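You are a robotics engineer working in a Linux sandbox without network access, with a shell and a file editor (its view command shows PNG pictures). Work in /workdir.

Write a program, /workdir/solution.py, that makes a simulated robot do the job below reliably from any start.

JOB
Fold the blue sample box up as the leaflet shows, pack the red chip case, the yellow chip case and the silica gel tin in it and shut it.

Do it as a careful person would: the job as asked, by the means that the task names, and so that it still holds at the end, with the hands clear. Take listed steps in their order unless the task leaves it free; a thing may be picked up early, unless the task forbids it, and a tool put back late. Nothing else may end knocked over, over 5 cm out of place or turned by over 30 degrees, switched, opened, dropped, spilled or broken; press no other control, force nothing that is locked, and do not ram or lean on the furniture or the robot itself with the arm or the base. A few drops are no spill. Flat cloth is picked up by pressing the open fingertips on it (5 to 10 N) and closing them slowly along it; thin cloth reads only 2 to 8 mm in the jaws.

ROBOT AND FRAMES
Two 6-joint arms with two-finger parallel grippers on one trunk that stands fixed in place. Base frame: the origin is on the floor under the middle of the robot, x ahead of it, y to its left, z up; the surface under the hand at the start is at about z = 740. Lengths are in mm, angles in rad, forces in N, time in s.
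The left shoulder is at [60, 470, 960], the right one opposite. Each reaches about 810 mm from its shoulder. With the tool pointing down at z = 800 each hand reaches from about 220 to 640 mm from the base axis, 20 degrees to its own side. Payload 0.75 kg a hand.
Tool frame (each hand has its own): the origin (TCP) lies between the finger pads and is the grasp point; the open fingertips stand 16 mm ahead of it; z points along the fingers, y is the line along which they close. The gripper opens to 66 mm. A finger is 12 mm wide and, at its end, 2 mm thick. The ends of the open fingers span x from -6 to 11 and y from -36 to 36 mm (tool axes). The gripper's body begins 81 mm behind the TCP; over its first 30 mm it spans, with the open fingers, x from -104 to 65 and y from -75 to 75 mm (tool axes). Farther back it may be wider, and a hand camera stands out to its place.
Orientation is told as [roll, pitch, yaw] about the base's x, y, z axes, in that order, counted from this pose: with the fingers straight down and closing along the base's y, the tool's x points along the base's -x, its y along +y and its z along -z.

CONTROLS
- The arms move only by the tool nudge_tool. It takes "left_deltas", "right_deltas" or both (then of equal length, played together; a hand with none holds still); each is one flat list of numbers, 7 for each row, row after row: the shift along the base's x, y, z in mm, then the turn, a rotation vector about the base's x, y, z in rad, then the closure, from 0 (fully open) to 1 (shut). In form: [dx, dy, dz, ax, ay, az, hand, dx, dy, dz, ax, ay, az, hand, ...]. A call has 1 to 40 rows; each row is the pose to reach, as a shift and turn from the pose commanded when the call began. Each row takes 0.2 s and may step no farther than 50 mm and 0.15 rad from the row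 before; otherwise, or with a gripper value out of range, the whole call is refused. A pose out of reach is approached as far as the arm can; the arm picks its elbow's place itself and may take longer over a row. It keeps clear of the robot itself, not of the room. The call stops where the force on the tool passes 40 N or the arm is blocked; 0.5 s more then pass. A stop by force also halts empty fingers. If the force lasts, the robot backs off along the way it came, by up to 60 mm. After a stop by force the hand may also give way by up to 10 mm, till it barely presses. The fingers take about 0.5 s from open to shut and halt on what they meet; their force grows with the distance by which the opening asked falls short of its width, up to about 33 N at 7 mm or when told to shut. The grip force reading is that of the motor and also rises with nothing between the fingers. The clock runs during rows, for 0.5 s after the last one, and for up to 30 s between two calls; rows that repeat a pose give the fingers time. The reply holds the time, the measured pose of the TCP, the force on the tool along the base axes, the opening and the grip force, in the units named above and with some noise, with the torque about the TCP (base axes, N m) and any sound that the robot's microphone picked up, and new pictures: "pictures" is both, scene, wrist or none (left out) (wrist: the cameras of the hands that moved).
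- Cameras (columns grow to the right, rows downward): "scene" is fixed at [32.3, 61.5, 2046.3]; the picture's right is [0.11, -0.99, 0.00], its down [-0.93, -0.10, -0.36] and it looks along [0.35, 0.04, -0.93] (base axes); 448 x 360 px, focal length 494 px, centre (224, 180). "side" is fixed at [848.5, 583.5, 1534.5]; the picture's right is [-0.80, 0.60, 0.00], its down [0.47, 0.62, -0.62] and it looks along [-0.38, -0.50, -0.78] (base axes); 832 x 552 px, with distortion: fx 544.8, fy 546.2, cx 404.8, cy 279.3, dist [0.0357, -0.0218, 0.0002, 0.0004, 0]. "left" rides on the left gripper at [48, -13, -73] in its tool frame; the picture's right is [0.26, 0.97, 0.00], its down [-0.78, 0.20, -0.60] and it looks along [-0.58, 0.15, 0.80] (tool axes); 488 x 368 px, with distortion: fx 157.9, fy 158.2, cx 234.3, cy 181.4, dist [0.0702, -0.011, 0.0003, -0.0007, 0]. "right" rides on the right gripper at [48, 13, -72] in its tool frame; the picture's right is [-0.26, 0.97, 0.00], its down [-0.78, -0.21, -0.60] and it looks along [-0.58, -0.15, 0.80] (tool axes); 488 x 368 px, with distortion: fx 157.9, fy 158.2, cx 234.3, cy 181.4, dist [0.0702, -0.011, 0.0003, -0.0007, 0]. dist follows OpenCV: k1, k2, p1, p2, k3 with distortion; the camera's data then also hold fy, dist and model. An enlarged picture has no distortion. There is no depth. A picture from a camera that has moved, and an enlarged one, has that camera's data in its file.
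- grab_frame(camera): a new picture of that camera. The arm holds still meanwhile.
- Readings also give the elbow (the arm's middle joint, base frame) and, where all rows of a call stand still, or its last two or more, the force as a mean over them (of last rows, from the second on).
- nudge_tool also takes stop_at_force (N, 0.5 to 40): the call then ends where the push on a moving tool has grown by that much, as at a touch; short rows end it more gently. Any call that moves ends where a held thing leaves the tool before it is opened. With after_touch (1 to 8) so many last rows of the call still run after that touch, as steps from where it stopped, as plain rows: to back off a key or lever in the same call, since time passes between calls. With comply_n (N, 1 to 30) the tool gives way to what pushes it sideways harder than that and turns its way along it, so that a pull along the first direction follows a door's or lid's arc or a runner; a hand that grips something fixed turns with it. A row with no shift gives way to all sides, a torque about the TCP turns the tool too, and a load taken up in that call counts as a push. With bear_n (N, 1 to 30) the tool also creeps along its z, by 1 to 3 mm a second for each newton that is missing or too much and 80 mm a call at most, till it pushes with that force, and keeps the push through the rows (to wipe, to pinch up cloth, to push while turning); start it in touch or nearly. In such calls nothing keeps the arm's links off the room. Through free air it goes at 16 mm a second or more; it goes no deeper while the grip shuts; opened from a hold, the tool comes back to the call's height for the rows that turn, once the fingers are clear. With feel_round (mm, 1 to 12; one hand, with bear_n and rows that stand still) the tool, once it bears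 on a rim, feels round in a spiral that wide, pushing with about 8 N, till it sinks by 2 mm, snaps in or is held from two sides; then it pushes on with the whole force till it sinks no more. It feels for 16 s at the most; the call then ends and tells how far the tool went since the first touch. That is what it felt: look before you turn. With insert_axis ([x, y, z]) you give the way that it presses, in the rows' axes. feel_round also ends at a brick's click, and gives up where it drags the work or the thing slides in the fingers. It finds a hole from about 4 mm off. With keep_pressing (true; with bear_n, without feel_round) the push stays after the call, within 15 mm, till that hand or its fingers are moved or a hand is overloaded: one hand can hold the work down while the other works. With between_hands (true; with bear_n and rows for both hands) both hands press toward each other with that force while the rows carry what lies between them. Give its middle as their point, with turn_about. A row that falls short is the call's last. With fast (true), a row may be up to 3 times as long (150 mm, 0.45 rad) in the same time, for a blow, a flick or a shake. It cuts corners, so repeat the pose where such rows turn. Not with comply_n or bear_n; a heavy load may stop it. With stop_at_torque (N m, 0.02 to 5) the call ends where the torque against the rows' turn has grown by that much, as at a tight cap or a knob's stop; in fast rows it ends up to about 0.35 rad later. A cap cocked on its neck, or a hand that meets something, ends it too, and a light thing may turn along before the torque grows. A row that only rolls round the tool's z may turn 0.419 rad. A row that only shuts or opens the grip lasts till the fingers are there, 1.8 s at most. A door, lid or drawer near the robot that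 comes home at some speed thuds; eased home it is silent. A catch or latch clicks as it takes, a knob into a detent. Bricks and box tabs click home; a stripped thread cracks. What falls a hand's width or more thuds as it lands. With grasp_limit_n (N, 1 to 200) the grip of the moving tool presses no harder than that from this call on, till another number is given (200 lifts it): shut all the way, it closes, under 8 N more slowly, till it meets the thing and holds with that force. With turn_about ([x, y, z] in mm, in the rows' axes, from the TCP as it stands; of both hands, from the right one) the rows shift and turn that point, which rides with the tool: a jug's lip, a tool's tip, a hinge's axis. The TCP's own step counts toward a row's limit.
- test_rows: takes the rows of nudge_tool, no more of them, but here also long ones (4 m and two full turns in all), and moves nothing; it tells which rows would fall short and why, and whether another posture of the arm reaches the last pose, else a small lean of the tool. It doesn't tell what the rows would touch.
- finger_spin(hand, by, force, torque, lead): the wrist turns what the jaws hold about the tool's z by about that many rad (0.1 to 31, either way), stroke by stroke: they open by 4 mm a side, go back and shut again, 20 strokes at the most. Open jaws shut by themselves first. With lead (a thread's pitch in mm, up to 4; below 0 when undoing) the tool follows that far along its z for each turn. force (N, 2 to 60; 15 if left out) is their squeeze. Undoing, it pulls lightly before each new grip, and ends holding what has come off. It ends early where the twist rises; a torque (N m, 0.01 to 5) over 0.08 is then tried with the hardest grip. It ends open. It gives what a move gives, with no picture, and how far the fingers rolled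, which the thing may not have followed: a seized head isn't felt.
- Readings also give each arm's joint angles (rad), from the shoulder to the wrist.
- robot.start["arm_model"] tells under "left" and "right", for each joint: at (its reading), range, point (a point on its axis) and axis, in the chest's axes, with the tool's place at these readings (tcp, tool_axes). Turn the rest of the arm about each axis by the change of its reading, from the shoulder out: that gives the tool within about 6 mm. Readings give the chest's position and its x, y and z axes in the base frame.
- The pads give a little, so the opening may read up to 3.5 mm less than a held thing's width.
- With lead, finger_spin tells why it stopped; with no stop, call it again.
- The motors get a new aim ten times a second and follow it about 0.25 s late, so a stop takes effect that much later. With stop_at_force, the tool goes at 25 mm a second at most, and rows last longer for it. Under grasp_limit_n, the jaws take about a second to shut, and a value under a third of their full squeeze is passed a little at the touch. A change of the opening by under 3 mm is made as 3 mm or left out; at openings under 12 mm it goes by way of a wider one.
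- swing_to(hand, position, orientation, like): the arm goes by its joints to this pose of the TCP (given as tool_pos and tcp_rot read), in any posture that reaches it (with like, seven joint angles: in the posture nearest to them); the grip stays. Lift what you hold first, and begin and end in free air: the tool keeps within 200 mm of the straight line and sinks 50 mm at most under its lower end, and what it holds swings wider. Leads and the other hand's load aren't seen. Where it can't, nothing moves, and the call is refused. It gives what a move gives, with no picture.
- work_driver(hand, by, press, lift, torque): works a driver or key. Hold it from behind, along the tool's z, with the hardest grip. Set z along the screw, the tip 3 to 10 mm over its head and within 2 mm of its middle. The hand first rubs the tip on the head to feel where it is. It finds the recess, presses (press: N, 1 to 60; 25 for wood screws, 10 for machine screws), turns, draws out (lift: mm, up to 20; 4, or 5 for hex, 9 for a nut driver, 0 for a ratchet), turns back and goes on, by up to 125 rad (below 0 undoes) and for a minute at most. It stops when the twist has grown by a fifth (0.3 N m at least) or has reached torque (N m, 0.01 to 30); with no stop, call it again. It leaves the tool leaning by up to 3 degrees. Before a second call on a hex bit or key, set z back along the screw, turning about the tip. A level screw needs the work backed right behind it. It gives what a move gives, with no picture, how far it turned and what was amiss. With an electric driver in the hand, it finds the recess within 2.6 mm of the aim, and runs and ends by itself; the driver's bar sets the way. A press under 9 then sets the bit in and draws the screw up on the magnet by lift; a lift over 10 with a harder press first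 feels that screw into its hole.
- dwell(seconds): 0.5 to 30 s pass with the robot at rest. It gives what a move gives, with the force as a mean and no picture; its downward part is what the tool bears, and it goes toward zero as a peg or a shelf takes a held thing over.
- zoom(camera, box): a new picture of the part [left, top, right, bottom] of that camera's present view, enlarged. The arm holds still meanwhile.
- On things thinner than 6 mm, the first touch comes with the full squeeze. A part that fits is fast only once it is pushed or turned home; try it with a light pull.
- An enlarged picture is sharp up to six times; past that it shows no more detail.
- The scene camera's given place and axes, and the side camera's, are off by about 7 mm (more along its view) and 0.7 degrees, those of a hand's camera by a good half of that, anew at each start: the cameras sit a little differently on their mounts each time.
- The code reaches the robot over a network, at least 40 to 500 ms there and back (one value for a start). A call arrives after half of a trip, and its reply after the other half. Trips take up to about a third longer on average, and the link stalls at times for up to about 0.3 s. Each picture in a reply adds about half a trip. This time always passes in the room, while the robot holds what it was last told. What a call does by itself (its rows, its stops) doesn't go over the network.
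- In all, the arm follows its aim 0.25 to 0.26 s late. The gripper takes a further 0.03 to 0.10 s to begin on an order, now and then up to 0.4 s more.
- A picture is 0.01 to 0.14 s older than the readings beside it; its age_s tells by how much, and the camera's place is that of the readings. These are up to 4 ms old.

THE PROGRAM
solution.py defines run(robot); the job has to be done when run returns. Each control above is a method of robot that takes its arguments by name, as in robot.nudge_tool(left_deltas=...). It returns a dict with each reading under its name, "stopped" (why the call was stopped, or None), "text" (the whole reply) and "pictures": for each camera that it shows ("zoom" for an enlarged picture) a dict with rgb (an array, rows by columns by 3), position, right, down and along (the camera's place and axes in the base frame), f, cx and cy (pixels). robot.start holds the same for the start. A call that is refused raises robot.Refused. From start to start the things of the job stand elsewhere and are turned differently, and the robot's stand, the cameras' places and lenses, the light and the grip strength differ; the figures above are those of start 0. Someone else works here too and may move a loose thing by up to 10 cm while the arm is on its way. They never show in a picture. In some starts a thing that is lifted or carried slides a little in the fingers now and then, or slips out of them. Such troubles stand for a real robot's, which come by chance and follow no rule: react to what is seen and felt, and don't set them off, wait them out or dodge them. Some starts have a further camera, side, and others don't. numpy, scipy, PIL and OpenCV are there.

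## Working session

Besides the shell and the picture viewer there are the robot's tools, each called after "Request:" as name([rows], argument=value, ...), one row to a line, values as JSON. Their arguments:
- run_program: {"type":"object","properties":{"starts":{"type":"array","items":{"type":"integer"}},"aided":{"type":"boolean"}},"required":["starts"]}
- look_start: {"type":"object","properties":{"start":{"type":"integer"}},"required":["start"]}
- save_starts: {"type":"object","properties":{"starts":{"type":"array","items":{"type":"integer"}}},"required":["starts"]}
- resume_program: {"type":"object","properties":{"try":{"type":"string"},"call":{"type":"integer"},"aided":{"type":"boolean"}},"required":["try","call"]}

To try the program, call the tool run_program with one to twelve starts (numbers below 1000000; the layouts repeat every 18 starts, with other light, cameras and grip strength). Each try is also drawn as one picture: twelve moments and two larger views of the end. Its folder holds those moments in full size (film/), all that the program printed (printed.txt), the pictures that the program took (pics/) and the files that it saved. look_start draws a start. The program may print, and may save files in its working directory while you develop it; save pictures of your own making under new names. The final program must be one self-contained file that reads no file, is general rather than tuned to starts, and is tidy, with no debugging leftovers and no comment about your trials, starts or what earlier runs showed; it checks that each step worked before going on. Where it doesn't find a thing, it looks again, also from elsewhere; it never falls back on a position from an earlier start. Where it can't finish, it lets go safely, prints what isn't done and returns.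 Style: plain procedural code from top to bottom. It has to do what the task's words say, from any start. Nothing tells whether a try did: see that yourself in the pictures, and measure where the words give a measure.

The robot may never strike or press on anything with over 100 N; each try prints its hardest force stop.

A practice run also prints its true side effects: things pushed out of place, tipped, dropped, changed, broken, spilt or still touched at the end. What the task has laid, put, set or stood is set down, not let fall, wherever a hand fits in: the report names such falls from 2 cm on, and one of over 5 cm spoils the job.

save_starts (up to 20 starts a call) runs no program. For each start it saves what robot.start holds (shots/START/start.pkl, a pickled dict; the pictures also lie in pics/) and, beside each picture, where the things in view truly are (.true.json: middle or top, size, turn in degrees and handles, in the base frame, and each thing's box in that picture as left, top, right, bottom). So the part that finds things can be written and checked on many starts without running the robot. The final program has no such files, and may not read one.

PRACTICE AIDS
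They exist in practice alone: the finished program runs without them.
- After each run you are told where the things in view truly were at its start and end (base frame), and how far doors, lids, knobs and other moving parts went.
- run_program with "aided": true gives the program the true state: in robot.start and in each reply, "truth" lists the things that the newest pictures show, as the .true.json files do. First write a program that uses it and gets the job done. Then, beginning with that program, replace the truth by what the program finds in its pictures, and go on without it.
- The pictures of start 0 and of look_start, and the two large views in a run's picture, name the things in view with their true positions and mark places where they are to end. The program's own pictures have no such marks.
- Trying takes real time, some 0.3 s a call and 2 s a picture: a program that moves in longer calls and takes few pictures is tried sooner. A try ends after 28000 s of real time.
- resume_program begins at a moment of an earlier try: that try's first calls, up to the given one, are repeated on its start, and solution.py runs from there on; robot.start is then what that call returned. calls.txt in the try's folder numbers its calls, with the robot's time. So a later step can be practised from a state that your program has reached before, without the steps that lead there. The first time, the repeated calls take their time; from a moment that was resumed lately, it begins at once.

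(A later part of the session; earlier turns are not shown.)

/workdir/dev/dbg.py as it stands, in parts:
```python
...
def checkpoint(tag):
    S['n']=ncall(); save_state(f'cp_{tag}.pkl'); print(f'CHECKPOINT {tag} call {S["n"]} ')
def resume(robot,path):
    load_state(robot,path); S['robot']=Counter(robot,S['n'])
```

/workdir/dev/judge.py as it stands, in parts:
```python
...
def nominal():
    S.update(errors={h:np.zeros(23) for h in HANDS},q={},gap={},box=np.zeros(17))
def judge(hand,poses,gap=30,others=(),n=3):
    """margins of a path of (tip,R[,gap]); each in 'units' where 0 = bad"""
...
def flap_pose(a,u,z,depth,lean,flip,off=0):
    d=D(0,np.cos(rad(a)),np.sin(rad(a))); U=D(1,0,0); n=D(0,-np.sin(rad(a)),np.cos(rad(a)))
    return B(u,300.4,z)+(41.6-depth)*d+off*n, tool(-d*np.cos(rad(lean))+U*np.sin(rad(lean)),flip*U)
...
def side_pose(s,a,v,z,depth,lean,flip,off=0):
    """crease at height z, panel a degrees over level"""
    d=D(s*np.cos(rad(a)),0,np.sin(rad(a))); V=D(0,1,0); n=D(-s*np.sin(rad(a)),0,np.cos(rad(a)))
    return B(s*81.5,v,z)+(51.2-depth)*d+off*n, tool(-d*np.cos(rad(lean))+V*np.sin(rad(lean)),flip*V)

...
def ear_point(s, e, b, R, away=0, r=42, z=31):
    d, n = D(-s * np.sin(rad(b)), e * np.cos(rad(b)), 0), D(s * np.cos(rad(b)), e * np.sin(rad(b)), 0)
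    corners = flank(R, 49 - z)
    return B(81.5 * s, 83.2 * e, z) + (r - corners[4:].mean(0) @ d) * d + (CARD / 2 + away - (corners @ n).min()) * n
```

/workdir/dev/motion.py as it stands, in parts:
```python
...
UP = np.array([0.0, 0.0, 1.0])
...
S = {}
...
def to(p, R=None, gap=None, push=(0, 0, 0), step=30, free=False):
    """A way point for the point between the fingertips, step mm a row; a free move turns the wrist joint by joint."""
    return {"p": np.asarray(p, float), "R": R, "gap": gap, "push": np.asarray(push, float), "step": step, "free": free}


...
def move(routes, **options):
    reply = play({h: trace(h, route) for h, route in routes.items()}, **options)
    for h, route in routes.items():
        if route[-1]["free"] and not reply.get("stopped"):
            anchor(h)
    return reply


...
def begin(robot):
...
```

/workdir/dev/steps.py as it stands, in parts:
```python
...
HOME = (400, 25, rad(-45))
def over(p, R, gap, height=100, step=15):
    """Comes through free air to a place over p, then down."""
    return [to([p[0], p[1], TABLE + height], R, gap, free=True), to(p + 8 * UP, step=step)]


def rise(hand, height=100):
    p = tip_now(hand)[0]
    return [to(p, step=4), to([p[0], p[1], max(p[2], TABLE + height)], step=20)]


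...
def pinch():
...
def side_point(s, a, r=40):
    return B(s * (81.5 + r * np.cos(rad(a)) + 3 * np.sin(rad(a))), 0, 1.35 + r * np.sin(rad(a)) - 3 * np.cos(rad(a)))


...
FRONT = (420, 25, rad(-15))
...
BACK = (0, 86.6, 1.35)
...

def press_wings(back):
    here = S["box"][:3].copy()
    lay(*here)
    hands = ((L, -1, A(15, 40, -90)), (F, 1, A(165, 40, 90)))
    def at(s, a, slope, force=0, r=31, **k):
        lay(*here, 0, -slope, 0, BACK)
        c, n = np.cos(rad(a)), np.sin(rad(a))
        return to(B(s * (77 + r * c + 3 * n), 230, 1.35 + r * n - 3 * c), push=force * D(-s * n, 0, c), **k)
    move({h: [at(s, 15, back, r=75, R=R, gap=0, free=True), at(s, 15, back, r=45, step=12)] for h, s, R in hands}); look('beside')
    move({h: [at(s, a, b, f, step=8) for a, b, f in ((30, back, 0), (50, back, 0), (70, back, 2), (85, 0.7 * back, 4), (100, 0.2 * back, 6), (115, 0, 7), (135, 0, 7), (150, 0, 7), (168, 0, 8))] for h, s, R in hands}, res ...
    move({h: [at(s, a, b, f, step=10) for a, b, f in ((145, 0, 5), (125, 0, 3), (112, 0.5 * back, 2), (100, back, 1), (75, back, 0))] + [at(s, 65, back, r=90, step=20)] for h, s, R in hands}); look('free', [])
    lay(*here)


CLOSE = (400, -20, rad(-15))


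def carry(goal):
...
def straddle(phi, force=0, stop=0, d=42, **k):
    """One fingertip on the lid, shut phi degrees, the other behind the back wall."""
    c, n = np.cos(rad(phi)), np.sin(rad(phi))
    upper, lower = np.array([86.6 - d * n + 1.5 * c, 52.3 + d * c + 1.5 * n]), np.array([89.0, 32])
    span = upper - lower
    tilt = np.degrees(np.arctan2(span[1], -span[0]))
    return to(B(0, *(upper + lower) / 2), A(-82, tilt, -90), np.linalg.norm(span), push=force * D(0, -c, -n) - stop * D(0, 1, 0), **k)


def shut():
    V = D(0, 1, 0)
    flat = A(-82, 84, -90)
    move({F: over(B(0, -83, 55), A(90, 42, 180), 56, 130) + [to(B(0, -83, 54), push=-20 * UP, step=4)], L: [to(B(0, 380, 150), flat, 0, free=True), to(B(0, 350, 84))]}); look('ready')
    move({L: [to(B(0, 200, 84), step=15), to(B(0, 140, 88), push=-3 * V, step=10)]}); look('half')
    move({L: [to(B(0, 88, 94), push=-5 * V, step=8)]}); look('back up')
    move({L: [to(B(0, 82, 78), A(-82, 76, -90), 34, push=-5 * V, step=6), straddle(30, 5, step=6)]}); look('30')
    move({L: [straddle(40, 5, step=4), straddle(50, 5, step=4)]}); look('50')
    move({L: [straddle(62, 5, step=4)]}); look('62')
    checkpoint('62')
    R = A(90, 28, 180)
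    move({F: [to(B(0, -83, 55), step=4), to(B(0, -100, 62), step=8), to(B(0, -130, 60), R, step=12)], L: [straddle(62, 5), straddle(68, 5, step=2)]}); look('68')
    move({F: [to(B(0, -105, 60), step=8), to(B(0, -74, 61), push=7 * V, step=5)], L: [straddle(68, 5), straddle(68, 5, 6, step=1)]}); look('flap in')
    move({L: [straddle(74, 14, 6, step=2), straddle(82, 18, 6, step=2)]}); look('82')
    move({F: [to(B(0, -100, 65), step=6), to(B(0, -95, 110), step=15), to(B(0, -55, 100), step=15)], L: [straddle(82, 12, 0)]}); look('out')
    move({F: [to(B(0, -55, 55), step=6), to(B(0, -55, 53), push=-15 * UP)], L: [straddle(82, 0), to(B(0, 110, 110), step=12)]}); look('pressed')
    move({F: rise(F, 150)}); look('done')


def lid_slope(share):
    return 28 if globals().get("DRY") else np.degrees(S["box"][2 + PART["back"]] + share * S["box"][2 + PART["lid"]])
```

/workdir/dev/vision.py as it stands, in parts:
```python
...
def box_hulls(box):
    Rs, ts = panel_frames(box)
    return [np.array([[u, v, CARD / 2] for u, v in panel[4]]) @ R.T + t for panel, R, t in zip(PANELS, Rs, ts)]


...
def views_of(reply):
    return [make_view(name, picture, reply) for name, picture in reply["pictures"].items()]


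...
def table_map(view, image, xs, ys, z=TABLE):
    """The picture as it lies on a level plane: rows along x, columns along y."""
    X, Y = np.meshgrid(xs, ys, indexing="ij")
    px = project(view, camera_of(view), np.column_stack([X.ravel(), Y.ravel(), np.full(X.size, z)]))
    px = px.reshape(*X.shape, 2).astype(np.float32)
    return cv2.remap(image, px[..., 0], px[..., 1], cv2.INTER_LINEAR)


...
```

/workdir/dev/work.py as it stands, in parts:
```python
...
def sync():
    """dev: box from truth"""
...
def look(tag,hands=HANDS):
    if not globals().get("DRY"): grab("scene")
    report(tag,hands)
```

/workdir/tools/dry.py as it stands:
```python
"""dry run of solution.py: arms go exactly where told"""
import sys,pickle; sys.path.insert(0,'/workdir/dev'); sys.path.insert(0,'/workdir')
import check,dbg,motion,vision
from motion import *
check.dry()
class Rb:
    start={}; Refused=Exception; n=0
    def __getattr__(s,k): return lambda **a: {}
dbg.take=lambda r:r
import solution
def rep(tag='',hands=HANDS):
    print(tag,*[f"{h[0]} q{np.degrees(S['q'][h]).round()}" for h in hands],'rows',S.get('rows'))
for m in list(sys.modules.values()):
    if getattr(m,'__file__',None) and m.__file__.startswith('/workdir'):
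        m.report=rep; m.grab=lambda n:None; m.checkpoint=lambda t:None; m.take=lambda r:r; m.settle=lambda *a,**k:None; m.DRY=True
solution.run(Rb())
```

```bash
cd /workdir; python - <<'E'
import re
s=open('dev/steps.py').read()
a=s.index('def press_wings'); b=s.index('CLOSE = ')
s=s[:a]+'''def press_wings(back):
    here = S["box"][:3].copy()
    lay(*here)
    def at(s, a, force=0, r=31, **k):
        c, n = np.cos(rad(a)), np.sin(rad(a))
        return to(B(s * (77 + r * c + 3 * n), 218, 1.35 + r * n - 3 * c), push=force * D(-s * n, 0, c), **k)
    for pusher, holder, s in ((L, F, -1), (F, L, 1)):
        R, held = A(90 + 75 * s, 42, 90 * s), A(90 - 20 * s, 28, 180)
        arc = lambda slope, off=4: B(0, 86.6 + 103 * np.cos(rad(slope)), off + 103 * np.sin(rad(slope)))
        move({holder: over(arc(back, 10), held, 54, 130) + [to(arc(back * t), step=10) for t in (1, 0.6, 0.3, 0)] + [to(arc(0), push=-25 * UP)],
              pusher: [to(B(s * 170, 218, 110), R, 0, free=True)]}); look('held')
        move({pusher: [at(s, 25, r=70, step=20), at(s, 25, r=42, step=12)] + [at(s, a, f, step=8) for a, f in ((35, 0), (50, 1), (70, 3), (90, 5), (115, 6), (135, 6), (150, 6), (170, 7))]}, rest=2); look('pressed')
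        move({pusher: [at(s, a, f, step=12) for a, f in ((150, 4), (125, 2), (100, 0), (70, 0))] + [at(s, 65, r=100, step=20)]}); look('free', [])
        move({holder: [to(arc(0))] + [to(arc(back * t), step=12) for t in (0.4, 0.8)] + [to(arc(back, 70), step=20), to(B(-s * 130, 200, 150))]}); look('up', [])


'''+s[b:]
a=s.index('def shut'); b=s.index('def lid_slope')
s=s[:a]+'''def shut():
    V = D(0, 1, 0)
    flat = A(-82, 84, -90)
    move({F: over(B(0, -83, 55), A(90, 42, 180), 56, 130) + [to(B(0, -83, 54), push=-20 * UP, step=4)], L: [to(B(0, 380, 150), flat, 0, free=True), to(B(0, 350, 84))]}); look('ready')
    move({L: [to(B(0, 200, 84), step=15), to(B(0, 150, 88), push=-2 * V, step=10), to(B(0, 150, 62), A(-82, 78, -90), 62, push=-2 * V, step=6)]}); look('half')
    move({L: [straddle(10, 2, 3, step=8), straddle(16, 2, 5, step=4)]}); look('back up')
    move({L: [straddle(24, 3, 5, step=4), straddle(34, 3, 5, step=4)]}); look('34')
    checkpoint('34')
    move({L: [straddle(42, 3, 5, step=4), straddle(50, 3, 5, step=4)]}); look('50')
    move({L: [straddle(62, 3, 5, step=4)]}); look('62')
    checkpoint('62')
    R = A(90, 28, 180)
    move({L: [straddle(62, 3, 0)]})
    move({F: [to(B(0, -83, 55), step=4), to(B(0, -100, 62), step=8), to(B(0, -130, 60), R, step=12)], L: [straddle(62, 3), straddle(68, 3, step=2)]}); look('68')
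    move({F: [to(B(0, -105, 60), step=8), to(B(0, -74, 61), push=5 * V, step=5)], L: [straddle(68, 3), straddle(68, 3, 4, step=1)]}); look('flap in')
    checkpoint('flap')
    move({L: [straddle(74, 10, 4, step=2), straddle(82, 14, 4, step=2)]}); look('82')
    move({F: [to(B(0, -100, 65), step=6), to(B(0, -95, 110), step=15), to(B(0, -55, 100), step=15)], L: [straddle(82, 10, 0)]}); look('out')
    move({F: [to(B(0, -55, 55), step=6), to(B(0, -55, 53), push=-15 * UP)], L: [straddle(82, 0), to(B(0, 110, 110), step=12)]}); look('pressed')
    move({F: rise(F, 150)}); look('done')


'''+s[b:]
open('dev/steps.py','w').write(s)
E
cat > solution.py <<'E'
import sys,pickle,time; sys.path.insert(0,'/workdir/dev')
from steps import *
def run(robot):
    resume(robot,'/workdir/runs/045_start0/cp_wings.pkl')
    sync()
    press_wings(lid_slope(0.6)); sync(); checkpoint('pressed')
    carry(CLOSE); sync(); checkpoint('close')
    shut()
E
python tools/dry.py | cut -c1-150
```

```text
held l q[21. 31. 94. 58. 39. -1.] r q[  52.   55.   66.  -23.   37. -128.] rows 52
pressed l q[34. 52. 76. 62. 28.  5.] r q[  52.   55.   66.  -23.   37. -128.] rows 81
free rows 98
up rows 126
held l q[  53.   56.   62.  -20.   37. -130.] r q[19. 31. 95. 57. 42. -1.] rows 175
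pressed l q[  53.   56.   62.  -20.   37. -130.] r q[32. 51. 78. 61. 31.  4.] rows 204
free rows 221
up rows 249
carried r q[ 41.  42.  67.  19.  50. -39.] rows 319
ready l q[ -9.  54.  89.  78.  92. -52.] r q[ 39.  27. 119.  95.  23.  61.] rows 363
half l q[ 18.  50.  99.  97.  72. -56.] r q[ 39.  27. 119.  95.  23.  61.] rows 389
   CLOSE {'l-table': (1, 'rail', 8)}
back up l q[ 27.  51.  96. 104.  67. -56.] r q[ 39.  27. 119.  95.  23.  61.] rows 405
34 l q[ 29.  46.  97.  96.  55. -47.] r q[ 39.  27. 119.  95.  23.  61.] rows 414
50 l q[ 32.  42.  96.  85.  46. -35.] r q[ 39.  27. 119.  95.  23.  61.] rows 423
62 l q[ 35.  41.  94.  73.  41. -23.] r q[ 39.  27. 119.  95.  23.  61.] rows 431
68 l q[ 36.  40.  92.  65.  40. -14.] r q[ 37.  20. 123.  65.  20.  88.] rows 457
flap in l q[ 36.  40.  91.  64.  40. -13.] r q[ 42.  26. 112.  54.  20. 104.] rows 473
82 l q[39. 40. 87. 46. 40.  5.] r q[ 42.  26. 112.  54.  20. 104.] rows 485
out l q[39. 40. 86. 45. 40.  6.] r q[ 43.  23. 107.  42.  25. 118.] rows 502
pressed l q[35. 31. 89. 41. 47.  7.] r q[ 43.  29. 108.  54.  20. 105.] rows 521
done l q[35. 31. 89. 41. 47.  7.] r q[ 43.  17. 105.  35.  31. 126.] rows 537
```

```bash
cd /workdir; sed -i 's/np.array(\[89.0, 32\])/np.array([89.0, 37])/; s/straddle(10, 2, 3, step=8), straddle(16, 2, 5, step=4)/straddle(16, 2, 2, step=8), straddle(18, 2, 5, step=4)/; s/to(B(0, 150, 62), A(-82, 78, -90), 62/to(B(0, 150, 65), A(-82, 77, -90), 57/' dev/steps.py; python tools/dry.py | grep -v rows
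```

```text
(no output)
```

Request:
resume_program(try="045_start0", call=189, aided=true)

```text
start 0: the program ran to its end; ended at 617 s after 52 calls; force stops 0; side effects: none; picture: runs/046_start0/film.png
truly, at the start (base frame, mm): blue sample box middle [434.0, 20.0, 741.0], turned -3.0 degrees; red chip case middle [616.0, -199.0, 749.0], turned -67.0 degrees; blue sample box inside top [434.0, 22.0, 743.0], turned -3.0 degrees; yellow chip case middle [430.0, -234.0, 749.0], turned 151.0 degrees; silica gel tin middle [633.0, 447.0, 748.0], turned -105.0 degrees; blue sample box left front ear middle [322.0, -87.0, 741.0], turned to -0.0 degrees (shut 90.0, open 0.0); blue sample box left lid wing middle [347.0, 247.0, 741.0], turned to 0.0 degrees (shut 90.0, open 0.0); blue sample box wall top middle [428.0, -121.0, 741.0], turned to -0.0 degrees (shut 90.0, open 0.0); blue sample box inner wall middle [426.0, -149.0, 741.0], turned to -0.0 degrees (shut 90.0, open 0.0); blue sample box front wall middle [429.0, -92.0, 741.0], turned to -0.0 degrees (shut 90.0, open 0.0); blue sample box left back ear middle [332.0, 137.0, 741.0], turned to 0.0 degrees (shut 90.0, open 0.0); blue sample box lid middle [443.0, 239.0, 741.0], turned to 0.0 degrees (shut 90.0, open 0.0); blue sample box back wall middle [439.0, 132.0, 741.0], turned to -0.0 degrees (shut 90.0, open 0.0); blue sample box left side middle [327.0, 25.0, 741.0], turned to -0.0 degrees (shut 90.0, open 0.0); blue sample box lid flap middle [448.0, 342.0, 741.0], turned to 0.0 degrees (shut 90.0, open 0.0); blue sample box right lid wing middle [540.0, 238.0, 741.0], turned to 0.0 degrees (shut 90.0, open 0.0)
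truly, at the end (base frame, mm): blue sample box middle [395.0, -33.0, 741.0], turned -16.0 degrees; red chip case middle [616.0, -199.0, 749.0], turned -67.0 degrees; blue sample box inside top [396.0, -32.0, 743.0], turned -16.0 degrees; yellow chip case middle [430.0, -234.0, 749.0], turned 151.0 degrees; silica gel tin middle [633.0, 447.0, 748.0], turned -105.0 degrees; blue sample box back wall middle [420.0, 51.0, 767.0], turned to 87.7 degrees (shut 90.0, open 0.0); blue sample box wall top middle [372.0, -113.0, 793.0], turned to 79.7 degrees (shut 90.0, open 0.0); blue sample box right back ear middle [469.0, 32.0, 766.0], turned to 89.5 degrees (shut 90.0, open 0.0); blue sample box left back ear middle [368.0, 62.0, 767.0], turned to 89.5 degrees (shut 90.0, open 0.0); blue sample box lid middle [397.0, -26.0, 789.0], turned to 94.6 degrees (shut 90.0, open 0.0); blue sample box inner wall middle [373.0, -110.0, 769.0], turned to 99.4 degrees (shut 90.0, open 0.0); blue sample box front wall middle [371.0, -116.0, 767.0], turned to 89.5 degrees (shut 90.0, open 0.0); blue sample box lid flap middle [374.0, -105.0, 765.0], turned to 85.2 degrees (shut 90.0, open 0.0); blue sample box right lid wing middle [470.0, -50.0, 769.0], turned to 92.3 degrees (shut 90.0, open 0.0); blue sample box right side middle [473.0, -56.0, 767.0], turned to 91.3 degrees (shut 90.0, open 0.0); blue sample box left lid wing middle [324.0, -7.0, 769.0], turned to 92.4 degrees (shut 90.0, open 0.0)
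truly, parts that move: blue sample box left front ear turns from 90 (shut) to 0 (open) degrees: -0 at the start, -0 to -0 on the way, -0 at the end; blue sample box left lid wing turns from 90 (shut) to 0 (open) degrees: 0 at the start, 0 to 172 on the way, 92.4 at the end; blue sample box wall top turns from 90 (shut) to 0 (open) degrees: -0 at the start, -0 to 79.7 on the way, 79.7 at the end; blue sample box inner wall turns from 90 (shut) to 0 (open) degrees: -0 at the start, -0 to 100.2 on the way, 99.4 at the end; blue sample box front wall turns from 90 (shut) to 0 (open) degrees: -0 at the start, -0 to 90.5 on the way, 89.5 at the end; blue sample box left back ear turns from 90 (shut) to 0 (open) degrees: 0 at the start, 0 to 90.1 on the way, 89.5 at the end; blue sample box lid turns from 90 (shut) to 0 (open) degrees: 0 at the start, 0 to 94.7 on the way, 94.6 at the end; blue sample box back wall turns from 90 (shut) to 0 (open) degrees: -0 at the start, -0 to 90.5 on the way, 87.7 at the end
46,66] e[-5,-4,1] 1d F[-2,0,-1] g56.7 | r [-1,-85,49] e[-1,-2,-5] 0d F[-2,-3,18] g57.0 | [402,-24,742]-16.0 bwall=60 fwall=90 iwall=100 lbear=88 llwing=93 lside=90 lid=7 rbear=89 rlwing=93 rside=91 wtop=79
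back up t=582 | l [-5,85,65] e[-5,3,0] 0d F[-4,10,1] g56.7 | r [1,-86,49] e[1,-3,-5] 1d F[-2,-4,18] g56.7 | [405,-25,742]-17.0 bwall=90 fwall=90 iwall=100 lbear=90 llwing=93 lside=90 lid=18 rbear=91 rlwing=93 rside=91 wtop=79
34 t=585 | l [-3,79,63] e[-3,2,0] 0d F[-1,7,2] g57.5 | r [1,-87,49] e[1,-4,-5] 1d F[-2,-4,18] g56.7 | [405,-26,741]-17.0 bwall=90 fwall=90 iwall=100 lbear=90 llwing=93 lside=90 lid=33 rbear=91 rlwing=93 rside=91 wtop=79
CHECKPOINT 34 call 224 
50 t=587 | l [-3,75,58] e[-3,2,-1] 0d F[-1,8,2] g54.5 | r [1,-87,49] e[1,-4,-5] 1d F[-2,-4,18] g56.7 | [405,-26,741]-17.0 bwall=90 fwall=90 iwall=100 lbear=90 llwing=93 lside=90 lid=50 lflap=52 rbear=91 rlwing=93 wtop=79
62 t=589 | l [-2,71,55] e[-2,1,0] 0d F[0,9,3] g54.8 | r [1,-87,49] e[1,-4,-5] 1d F[-2,-4,17] g56.7 | [405,-26,741]-17.0 bwall=90 fwall=90 iwall=100 lbear=90 llwing=93 lside=90 lid=62 lflap=52 rbear=91 rlwing=93 wtop=79
CHECKPOINT 62 call 228 
68 t=596 | l [-3,68,53] e[-3,-1,-1] 0d F[1,0,2] g52.1 | r [0,-130,57] e[0,0,-3] 0d F[1,2,-1] g57.0 | [403,-29,741]-17.0 bwall=90 fwall=90 iwall=100 lbear=90 llwing=93 lside=90 lid=69 lflap=52 rbear=91 rlwing=93 wtop=79
flap in t=600 | l [-8,60,57] e[-8,-9,3] 2d F[2,3,4] g52.1 | r [1,-74,58] e[1,0,-3] 1d F[1,-4,0] g57.0 | [395,-37,741]-17.0 bwall=90 fwall=90 iwall=99 lbear=90 llwing=93 lid=62 lflap=101 rbear=91 rlwing=93 rside=91 wtop=80
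CHECKPOINT flap call 233 
82 t=604 | l [-8,56,53] e[-8,-11,4] 1d F[-2,5,16] g50.2 | r [-2,-73,58] e[-2,1,-3] 0d F[1,-4,-2] g57.0 | [395,-40,741]-17.0 bwall=89 fwall=90 iwall=99 lbear=90 llwing=93 lside=90 lid=75 lflap=130 rbear=91 rlwing=93 wtop=80
out t=608 | l [-10,62,41] e[-10,-5,-8] 1d F[3,-3,4] g50.0 | r [1,-57,97] e[1,-2,-3] 0d F[-1,-2,0] g57.0 | [395,-34,741]-16.0 bwall=88 fwall=90 iwall=99 lbear=90 llwing=92 lside=90 lid=95 lflap=85 rbear=90 rlwing=92 wtop=80
pressed t=613 | l [-2,110,110] e[-2,0,0] 0d F[2,-1,0] g49.4 | r [0,-55,51] e[0,0,-2] 0d F[0,0,13] g57.0 | [395,-33,741]-16.0 bwall=88 fwall=90 iwall=99 llwing=92 lside=90 lid=94 lflap=85 rbear=90 rlwing=92 rside=91 wtop=80
done t=617 | l [-3,111,111] e[-3,1,1] 0d F[-2,0,0] g49.4 | r [0,-56,147] e[1,-1,-3] 0d F[-2,-1,-1] g57.0 | [395,-33,741]-16.0 bwall=88 fwall=90 iwall=99 lbear=90 llwing=92 lid=95 lflap=85 rbear=90 rlwing=92 rside=91 wtop=80
```

```bash
cd /workdir; cut -c1-260 runs/046_start0/printed.txt | head -14
python - <<'E'
from PIL import Image
im=Image.open('/workdir/runs/046_start0/film.png'); im.crop((0,600,1280,1000)).save('/workdir/view/a.png')
E
```

```text
held t=487 | l [-171,216,110] e[-1,-2,0] 0d F[-1,-1,0] g0.0 | r [0,191,5] e[0,1,1] 0d F[-1,1,21] g54.3 | [310,-7,776]-90.0 pitch22 roll-0 bwall=23 iwall=100 lbear=85 llwing=52 lside=91 lflap=52 rbear=89 rlwing=52 rside=90 wtop=79
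pressed t=494 | l [-50,215,8] e[-3,-3,-2] 1d F[-3,-1,5] g0.0 | r [0,191,5] e[0,1,1] 0d F[-1,0,24] g54.3 | [310,-7,776]-90.0 pitch22 roll-0 bwall=23 iwall=100 lbear=85 llwing=172 lside=91 lflap=52 rbear=89 rlwing=52 rside=90 wtop=79
free t=498 | [310,-7,776]-90.0 pitch22 roll-0 bwall=23 iwall=100 lbear=85 llwing=93 lside=91 lflap=52 rbear=89 rlwing=52 rside=90 wtop=79
up t=504 | [303,-7,741]-90.0 bwall=23 iwall=100 lbear=85 llwing=93 lside=91 lid=2 lflap=52 rbear=89 rlwing=52 rside=90 wtop=79
held t=520 | l [2,186,4] e[2,-3,0] 1d F[3,2,21] g53.5 | r [170,219,107] e[0,1,-3] 0d F[-1,1,-2] g0.0 | [311,-7,775]-90.0 pitch22 roll-0 bwall=23 iwall=100 lbear=85 llwing=93 lside=91 lflap=52 rbear=89 rlwing=52 rside=90 wtop=79
pressed t=527 | l [2,186,5] e[2,-3,1] 1d F[4,4,18] g53.7 | r [58,224,5] e[11,6,-5] 2d F[4,-1,6] g0.0 | [310,-7,775]-90.0 pitch22 roll-0 bwall=23 iwall=100 lbear=85 llwing=93 lside=91 lflap=52 rbear=89 rlwing=172 rside=90 wtop=79
free t=532 | [310,-7,775]-90.0 pitch22 roll-0 bwall=23 iwall=100 lbear=85 llwing=93 lside=91 lflap=52 rbear=89 rlwing=93 rside=90 wtop=79
up t=538 | [304,-7,741]-90.0 bwall=22 iwall=100 lbear=85 llwing=93 lside=91 lid=2 lflap=52 rbear=89 rlwing=93 rside=90 wtop=79
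CHECKPOINT pressed call 209 
carried t=560 | r [82,9,100] e[0,-1,-2] 1d F[-1,-2,-1] g35.9 | [400,-25,741]-16.0 bwall=22 fwall=90 iwall=100 lbear=85 llwing=93 lside=91 lid=2 rbear=89 rlwing=93 rside=91 wtop=79
CHECKPOINT close call 215 
ready t=573 | l [-2,350,83] e[-2,0,-1] 0d F[1,1,-2] g0.0 | r [-2,-85,49] e[-2,-2,-5] 1d F[-3,-4,17] g56.7 | [402,-24,741]-16.0 fwall=90 iwall=100 lbear=85 llwing=93 lside=91 lid=2 lflap=52 rbear=89 rlwing=93 rside=91 wtop=79
half t=578 | l [-5,146,66] e[-5,-4,1] 1d F[-2,0,-1] g56.7 | r [-1,-85,49] e[-1,-2,-5] 0d F[-2,-3,18] g57.0 | [402,-24,742]-16.0 bwall=60 fwall=90 iwall=100 lbear=88 llwing=93 lside=90 lid=7 rbear=89 rlwing=93 rside=91 wtop=79
back up t=582 | l [-5,85,65] e[-5,3,0] 0d F[-4,10,1] g56.7 | r [1,-86,49] e[1,-3,-5] 1d F[-2,-4,18] g56.7 | [405,-25,742]-17.0 bwall=90 fwall=90 iwall=100 lbear=90 llwing=93 lside=90 lid=18 rbear=91 rlwing=93 rside=91 wtop=79
```

View /workdir/view/a.png

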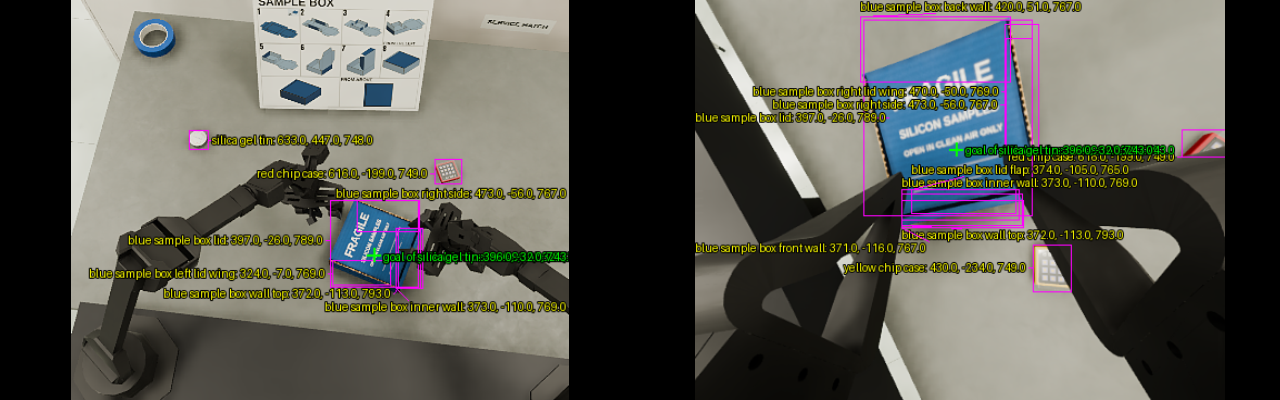

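```bash
cd /workdir; cut -d'|' -f1,2,3,4 runs/031_start0/printed.txt | sed 's/ e\[[^]]*\]//g' | cut -c1-210 | tail -22; cat runs/031_start0/solution.py | head -40; grep -n "ear" runs/041_start0/solution.py; grep "ear 1\|free" runs/041_start0/printed.txt | cut -c1-220; cat tools/starts.py | head -30
```

```text
pushed 140 t=131 | l [-53,0,29] 1d F[-4,0,4] g0.0 | r [59,0,28] 1d F[4,0,3] g0.0 | [403,18,741]-46.0 lbear=-4 lfear=-4 lside=138 rbear=-2 rfear=-2 rside=136
pushed 150 t=133 | l [-50,0,25] 0d F[-10,1,12] g0.0 | r [56,0,25] 1d F[6,-5,10] g0.0 | [403,18,741]-46.0 lbear=-16 lfear=-16 lside=144 rbear=-12 rfear=-12 rside=142
STOPPED stopped in row 6 (left hand): the force on the tool passed its limit at 40 N (the readings are from after the stop); the commanded pose is now the measured one
pushed 160 t=135 | l [-47,0,24] 1d F[-5,1,7] g0.0 | r [58,1,25] 1d F[1,-3,5] g0.0 | [404,17,741]-46.0 lbear=-25 lfear=-24 lside=147 rbear=-18 rfear=-18 rside=143
STOPPED stopped in row 5 (left hand): the force on the tool passed its limit at 40 N (the readings are from after the stop); the commanded pose is now the measured one
pushed 170 t=137 | l [-45,0,23] 1d F[-5,1,6] g0.0 | r [59,2,24] 1d F[1,-2,4] g0.0 | [406,16,741]-45.0 lbear=-31 lfear=-31 lside=149 rbear=-21 rfear=-21 rside=144
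STOPPED stopped in row 7 (left hand): the force on the tool passed its limit at 43 N (the readings are from after the stop); the commanded pose is now the measured one
pushed 178 t=139 | l [-42,1,22] 1d F[-5,1,7] g0.0 | r [61,3,23] 1d F[0,-2,5] g0.0 | [408,15,741]-45.0 lbear=-38 lfear=-38 lside=151 rbear=-25 rfear=-25 rside=146
free t=146 | [399,20,742]-47.0 lbear=-27 lfear=-27 lside=91 rbear=-14 rfear=-13 rside=88
CHECKPOINT pushed call 54 
   ANCHOR left [-1.  1. -4.] [ 0. -1. -0.]
ear -1 1 to 150 t=164 | l [-37,47,30] 1d F[5,2,0] g0.0 | [400,21,741]-47.0 lbear=143 lfear=-27 lside=92 rbear=-14 rfear=-13 rside=88
  free t=168 | [400,21,741]-47.0 lbear=76 lfear=-27 lside=87 rbear=-14 rfear=-13 rside=88
   LIMIT left [ 30.  35.  32.  14.  46. -37.] [ 38.  66.  82.  36.  55. 115.]
ear 1 1 to 150 t=182 | l [61,122,43] 6d F[4,13,5] g0.0 | [399,22,744]-47.0 pitch-1 roll-0 bwall=-6 lbear=76 lfear=-27 lside=87 rbear=17 rfear=-13 rside=112
  free t=187 | [399,23,741]-47.0 lbear=76 lfear=-27 lside=87 rfear=-13 rside=88
   ANCHOR right [-2.  2. -5.] [-0. -1. -0.]
ear 1 -1 to 150 t=209 | r [29,-52,32] 0d F[0,0,0] g0.0 | [400,23,741]-47.0 lbear=76 lfear=-27 lside=87 rfear=141 rside=92
  free t=214 | [400,23,741]-47.0 lbear=76 lfear=-27 lside=87 rfear=75 rside=85
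ear -1 -1 to 150 t=226 | r [-57,-57,31] 1d F[1,-4,0] g0.0 | [401,23,741]-47.0 lbear=76 lfear=140 lside=92 rfear=75 rside=85
  free t=230 | [401,23,741]-47.0 lbear=76 lfear=75 lside=90 rfear=75 rside=85
CHECKPOINT ears call 77 
import sys,pickle,time; sys.path.insert(0,'/workdir/dev')
from steps import *
def run(robot):
    resume(robot,'/workdir/runs/028_start0/cp_sides.pkl')
    sync()
    hands = ((L, -1, A(-30, 45, -90)), (F, 1, A(150, 45, 90)))
    N=lambda s,a: D(-s*np.sin(rad(a)),0,np.cos(rad(a)))
    move({h: [to(B(s * 150, 0, 70), R, 0, free=True), to(B(s * 140, 0, 22), step=15)] for h, s, R in hands})
    move({h: [to(side_point(s, a), step=8, push=N(s,a)*(a>50)*3.5) for a in np.linspace(40, 130, 10)] for h, s, R in hands}, rest=2); look(f'pushed 130')
    for a,f in ((140,7),(150,11),(160,15),(170,20),(178,25)):
        move({h: [to(side_point(s, a), step=3, push=N(s,a)*f)] for h, s, R in hands}, rest=2); look(f'pushed {a}')
    move({h: [to(side_point(s, a), step=12) for a in np.linspace(170, 70, 8)] + [to(B(s * 130, 0, 90), step=20)] for h, s, R in hands}); look('free', [])
    sync(); checkpoint('pushed')
    fold_ears(); checkpoint('ears')
10:    fold_ear(L,1,1,A(-60,35,-90),170)
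ear 1 1 to 170 t=371 | l [63,33,30] e[-1,1,-1] 1d F[-2,1,-1] g0.0 | [413,7,744]-16.0 pitch-2 roll-0 bwall=-2 fwall=90 iwall=85 lbear=76 lside=90 rbear=168 rside=90 wtop=95
  free t=376 | [413,6,743]-16.0 pitch-1 roll-0 fwall=90 iwall=85 lbear=76 lside=90 rbear=91 rside=90 wtop=95
free t=424 | r [82,7,101] e[1,-3,-2] 0d F[2,-1,-2] g35.9 | [305,-3,742]-90.0 fwall=89 iwall=92 lbear=76 lside=89 lid=30 rbear=91 rside=91 wtop=87
import json,pickle,glob
import numpy as np
for s in range(18):
    T={}
    for f in glob.glob(f'shots/{s}/pics/*.true.json'):
        for t in json.load(open(f))['things']: T[t['name']]=t
    st=pickle.load(open(f'shots/{s}/start.pkl','rb'))
    print(s,list(st['pictures'].keys()), st['left_tool_pos'],st['right_tool_pos'], st['arm_model']['left']['point'][1], st['chest position'])
    for n,t in T.items():
        if 'moves' not in t and 'inside' not in n: print('    ',n,t['centre'],t['size'],t['yaw'])
    print('    parts',len([n for n in T if 'moves' in T[n]]), [n[16:] for n in T if 'right' in n])
```

```bash
cd /workdir; cat > /tmp/m.py <<'E'
import sys,pickle,json,glob; sys.path.insert(0,'/workdir/dev')
from steps import *
class R: pass
ims=[]
for s in range(18):
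    r=R(); r.start=pickle.load(open(f'shots/{s}/start.pkl','rb')); begin(r)
    v=[v for v in views_of(r.start) if v['name']=='scene'][0]; S['errors']['scene']=np.zeros(6)
    xs,ys=np.arange(950,100,-4.),np.arange(620,-620,-4.)
    im=table_map(v,v['rgb'],xs,ys).copy()
    for x in (400,660): cv2.line(im,(0,int((950-x)/4)),(400,int((950-x)/4)),(255,255,0),1)
    cv2.line(im,(155,0),(155,300),(255,255,0),1)
    cv2.putText(im,str(s)+('' if 'side' in r.start['pictures'] else ' noside'),(3,14),0,0.5,(255,0,0),1); ims.append(im)
    T={}
    for f in glob.glob(f'shots/{s}/pics/*.true.json'):
        for t in json.load(open(f))['things']: T[t['name']]=t
    print(s,*[f"{n[:3]}{[int(c) for c in t['centre']]}{int(t['yaw'])}".replace(' ','') for n,t in sorted(T.items()) if 'moves' not in t and 'inside' not in n], v['read'][0].round())
ims+= [ims[0]*0]*2
cv2.imwrite('view/a.png',np.vstack([np.hstack(ims[i:i+5]) for i in range(0,20,5)])[...,::-1])
E
python /tmp/m.py
```

```text
0 blu[434,20,741]-3 red[616,-199,749]-67 sil[633,447,748]-105 yel[430,-234,749]151 [  32.   62. 2046.]
1 blu[479,60,741]1 red[469,-342,749]-5 sil[309,342,748]10 yel[521,-248,749]-117 [ 435.  -51. 1803.]
2 blu[447,44,741]2 red[586,-387,749]122 sil[593,419,748]-93 yel[647,-203,749]125 [ 574.   87. 1828.]
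3 blu[362,31,741]-146 red[647,-314,749]-55 sil[459,306,748]-4 yel[472,-381,749]63 [ 302.  -54. 1782.]
4 blu[391,-35,741]144 red[571,-501,749]-6 sil[407,371,748]132 yel[511,-419,749]-12 [ 277.  281. 1855.]
5 blu[491,112,741]174 red[483,-288,749]-108 sil[529,391,748]-156 yel[411,-372,749]122 [ 249. -115. 1817.]
6 blu[426,66,741]24 red[435,-211,749]-78 sil[541,435,748]-28 yel[642,-210,749]94 [ 325.   76. 1788.]
7 blu[415,-55,741]22 red[303,-304,749]-44 sil[553,306,748]36 yel[710,-318,749]164 [ 110. -204. 1803.]
8 blu[388,50,741]-169 red[358,-366,749]-45 sil[479,288,748]52 yel[642,-388,749]-27 [ 582.  -45. 1824.]
9 blu[433,42,741]3 red[372,-291,749]107 sil[362,509,748]-148 yel[635,-337,749]100 [ 107.  -12. 2212.]
10 blu[507,55,741]160 red[305,-295,749]-8 sil[458,306,748]74 yel[473,-461,749]-104 [  35.  142. 2102.]
11 blu[468,283,741]22 red[372,-82,749]-97 sil[261,147,748]49 yel[503,21,749]-103 [ 441.    4. 1834.]
12 blu[447,27,741]-157 red[344,-325,749]-38 sil[322,280,748]-39 yel[541,-370,749]-171 [ 245. -309. 1798.]
13 blu[461,-54,741]16 red[467,-381,749]-13 sil[388,431,748]94 yel[581,-295,749]76 [ 537.   -9. 1860.]
14 blu[394,-8,741]30 red[309,-246,749]-54 sil[438,343,748]-6 yel[436,-257,749]-82 [ 143.   70. 1773.]
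15 blu[425,-49,741]24 red[449,-410,749]-158 sil[556,350,748]152 yel[504,-284,749]140 [ 254.   -9. 1820.]
16 blu[449,100,741]160 red[498,-258,749]76 sil[511,377,748]-115 yel[527,-453,749]101 [ 308. -307. 1784.]
17 blu[448,-100,741]-2 red[689,-300,749]-165 sil[320,252,748]31 yel[364,-383,749]89 [  98. -232. 1778.]
```

View /workdir/view/a.png

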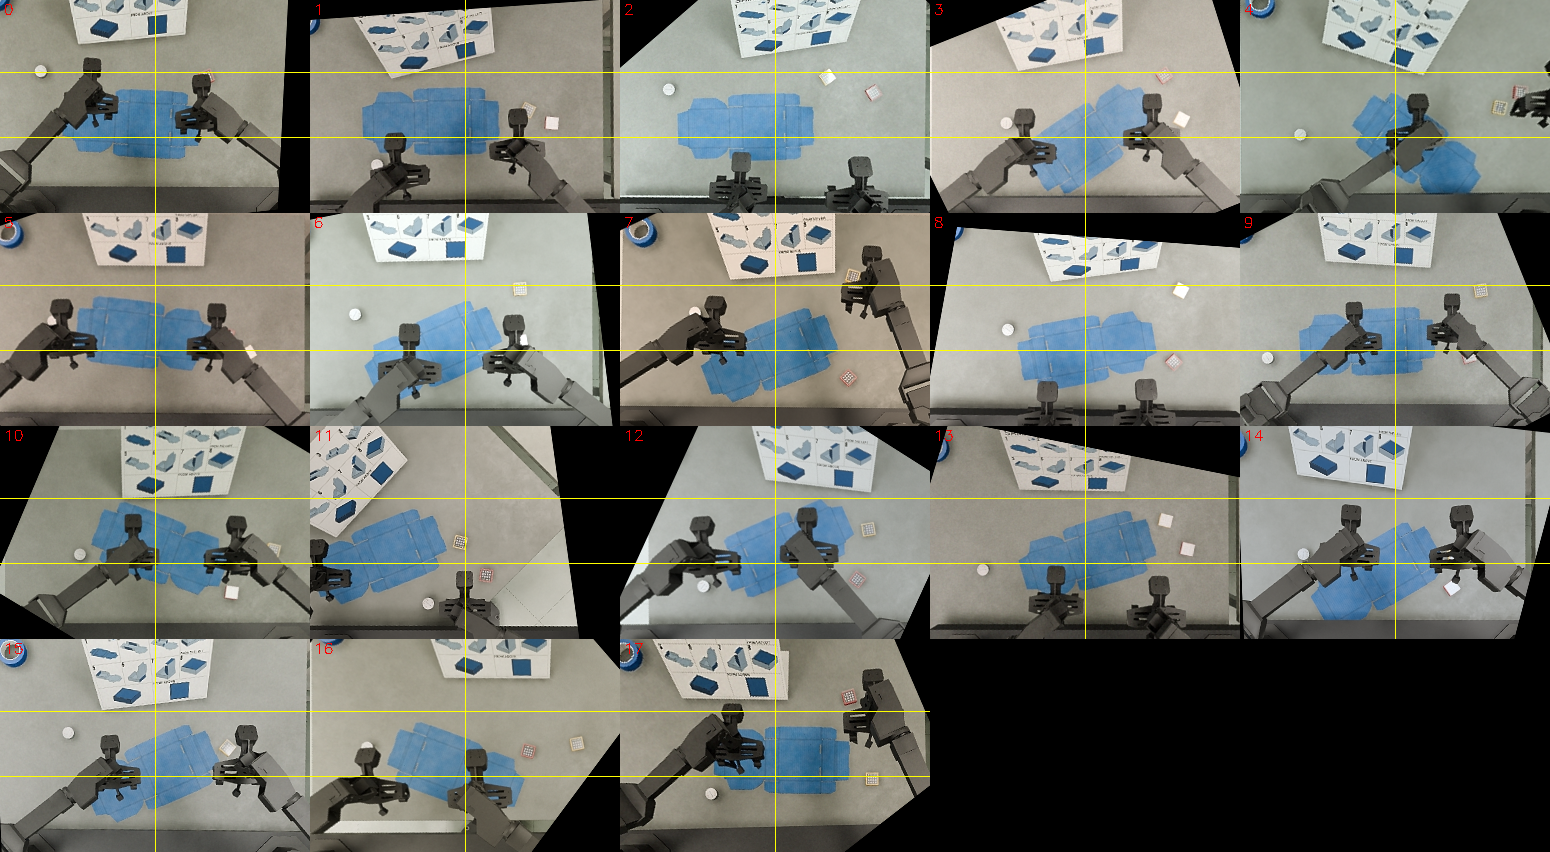

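```bash
cd /workdir; cat > /tmp/s2.py <<'E'
import sys; sys.path.insert(0,'/workdir/dev')
from steps import *
nominal()
def best(f,**grid):
    out=[]
    for c in itertools.product(*grid.values()):
        m,Q=f(*c); v=sorted(m.values()); out.append((v[0]+0.1*v[1],c,min(m,key=m.get)))
    s,c,k=max(out); return f"{s:.0f}{k[:2]}{c}".replace(' ','')
for W in [(400,25,-45),(390,0,-38),(410,0,-30),(400,-30,-30),(390,-20,-33),(420,0,-25),(420,25,-15)]:
    W=(W[0],W[1],rad(W[2])); S['box'][:3]=W; lay(*W); print(W[:2],round(np.degrees(W[2])),'xmax',np.vstack(box_hulls(S['box']))[:,0].max().round(),'xmin',np.vstack(box_hulls(S['box']))[:,0].min().round())
    def far(lean,v,flip):
        lay(*W,85); P=[side_pose(1,25,v,-50,-25,lean,flip),side_pose(1,25,v,-50,25,lean,flip)]; lay(*W)
        return judge(F,P+[side_pose(1,a,v,z,25,lean,flip) for a,z in ((30,45),(50,25),(70,4),(95,3))],n=2)
    def near(lean,v,flip):
        lay(*W,80,14,10,(0,-75,0)); P=[side_pose(-1,5,v,1,-30,lean,flip),side_pose(-1,5,v,1,25,lean,flip)]; lay(*W)
        return judge(L,P+[side_pose(-1,a,v,z,25,lean,flip) for a,z in ((5,85),(30,45),(50,25),(70,4),(95,3))],n=2)
    print('  far',best(far,lean=(20,30,40,50),v=(0,-25),flip=(-1,)),'near',best(near,lean=(-15,-25,-35,-45),v=(0,25),flip=(-1,)),end=' ')
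    lay(*W)
    print('pushR',best(lambda h,t:judge(F,[(side_point(1,a),A(h,t,90)) for a in (30,90,150)],n=1),h=(135,150,165),t=(35,45)),
      'pushL',best(lambda h,t:judge(L,[(side_point(-1,a),A(h,t,-90)) for a in (30,90,150)],n=1),h=(-45,-30,-15),t=(35,45)),
      'shelf',best(lambda h,t:judge(F,[(B(0,-215,45),A(h,t,90),66),(B(0,-150,36),A(h,t,90),66),(B(0,-85,100),A(h,t,90),66)],n=1),h=(90,105),t=(50,55,60)),
      'roll',best(lambda t:judge(F,[(B(5,-140,30),A(90,t+10,90),28),(B(5,-90,90),A(90,t,90),28),(B(5,-60,55),A(90,t,90),28),(B(5,-48,8),A(90,0,90),66),(B(5,-83,8),A(90,0,90),0)],n=2),t=(20,30,40)),end=' ')
    def backL(lean,v):
        P=[]
        for p in (0,30,60,92): lay(*W,0,p,0,BACK); P.append(side_pose(-1,90,v,1.35,28,lean,1))
        return judge(L,P,n=2)
    def backR(h,t):
        P=[]
        for p in (21,40,60,92): lay(*W,0,p,0,BACK); P.append(B(-10,86.6-152,-3-23*np.tan(rad(max(62-p,0)))))
        lay(*W); return judge(F,[(p,A(h,t,90)) for p in [B(-10,-130,40)]+P],n=2)
    def flap(lean,u):
        P=[]
        for b,a,d in ((30,0,-35),(30,0,24),(38,25,24),(32,50,24),(20,105,24)): lay(*W,0,-b,0,BACK); P.append(flap_pose(a,u,1.35,d,lean,-1))
        return judge(L,P,n=2)
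    print('backL',best(backL,lean=(15,25,35),v=(42,)),'backR',best(backR,h=(80,95,110),t=(45,55)),'flap',best(flap,lean=(0,15,30,45),u=(-10,-30)))
E
python /tmp/s2.py
```

```text
(400, 25) -45 xmax 684.0 xmin 211.0
  far 15ta(20,-25,-1) near 13ta(-35,0,-1) pushR 40sh(135,35) pushL 38ta(-45,45) shelf -3st(90,55) roll 1si(20,) backL 30sh(35,42) backR 2si(110,55) flap -1sh(30,-30)
(390, 0) -38 xmax 655.0 xmin 208.0
  far 10ta(30,-25,-1) near 7ta(-45,0,-1) pushR 39sh(135,35) pushL 26si(-45,45) shelf -3st(105,50) roll -9si(20,) backL 34sh(35,42) backR 16si(110,55) flap 26si(30,-10)
(410, 0) -30 xmax 652.0 xmin 235.0
  far -1ta(50,-25,-1) near 3st(-45,0,-1) pushR 16sh(135,35) pushL 18si(-45,45) shelf 29el(105,55) roll -1si(20,) backL 25ta(25,42) backR 30ta(110,55) flap 43sh(15,-30)
(400, -30) -30 xmax 642.0 xmin 225.0
  far -1ta(50,0,-1) near -2ta(-45,25,-1) pushR 28sh(135,35) pushL 14si(-45,45) shelf 26el(105,50) roll 1si(20,) backL 24ta(25,42) backR 30ta(110,55) flap 48sh(15,-30)
(390, -20) -33 xmax 641.0 xmin 212.0
  far 9si(30,-25,-1) near -0st(-45,0,-1) pushR 35sh(135,35) pushL 18si(-45,45) shelf 14st(105,50) roll -5si(20,) backL 25ta(25,42) backR 25si(110,55) flap 40sh(15,-30)
(420, 0) -25 xmax 645.0 xmin 250.0
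  far -2ta(50,-25,-1) near -3st(-45,25,-1) pushR -6sh(135,35) pushL 12si(-45,45) shelf 35si(105,50) roll 8si(30,) backL 24ta(25,42) backR 32re(110,45) flap 57sh(15,-30)
(420, 25) -15 xmax 607.0 xmin 262.0
  far -37sh(50,-25,-1) near -5st(-45,25,-1) pushR -31re(135,35) pushL 4st(-30,45) shelf 45ta(105,50) roll 20sh(30,) backL 23ro(25,42) backR 29si(95,55) flap 67sh(0,-30)
```

```bash
cd /workdir
cat > /tmp/s3.py <<'E'
import sys; sys.path.insert(0,'/workdir/dev')
from steps import *
nominal(); W=(388,8,rad(-40)); S['box'][:3]=W; lay(*W)
def best(f,top=3,**grid):
    out=[]
    for c in itertools.product(*grid.values()):
        m,Q=f(*c); v=sorted(m.values()); out.append((v[0]+0.1*v[1],c,min(m,key=m.get)))
    return '  '.join(f"{s:.0f}{k[:2]}{c}".replace(' ','') for s,c,k in sorted(out)[::-1][:top])
for s,e in ((1,1),(1,-1),(-1,-1),(-1,1)):
  for hand in HANDS:
    def f(h,t,r):
        R=A(h,t,r); return judge(hand,[(ear_point(s,e,b,R),R,0) for b in (-35,30,90,130,168)],n=1)
    hs=(-90,-70,-50,-30,-10) if hand==L else (70,90,110,130,150,170)
    print(s,e,hand,best(f,4,h=hs,t=(10,20,30,38),r=(-135,-90,-45,0,45,90)))
E
python /tmp/s3.py
```

```text
1 1 left 16sh(-10,30,90)  16sh(-30,38,-90)  16sh(-10,30,-90)  14sh(-10,30,-135)
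1 1 right 0sh(90,38,-135)  -0sh(90,38,-45)  -2sh(90,38,-90)  -3sh(90,38,90)
1 -1 left -7sh(-30,38,-135)  -10sh(-30,38,45)  -13sh(-10,38,-135)  -15sh(-30,30,45)
1 -1 right 54si(150,30,0)  54si(150,20,0)  53sh(150,30,90)  53sh(150,38,0)
-1 -1 left 30st(-90,38,-45)  30st(-90,30,-45)  27st(-90,20,-45)  26st(-90,30,-135)
-1 -1 right 30st(170,30,-135)  29st(170,30,45)  28st(170,38,45)  28st(170,38,-135)
-1 1 left 57sh(-70,10,-45)  56si(-70,10,0)  56sh(-70,10,-90)  56si(-70,30,-45)
-1 1 right -14sh(90,38,-135)  -15re(90,30,45)  -15sh(90,30,-135)  -17re(90,30,-45)
```

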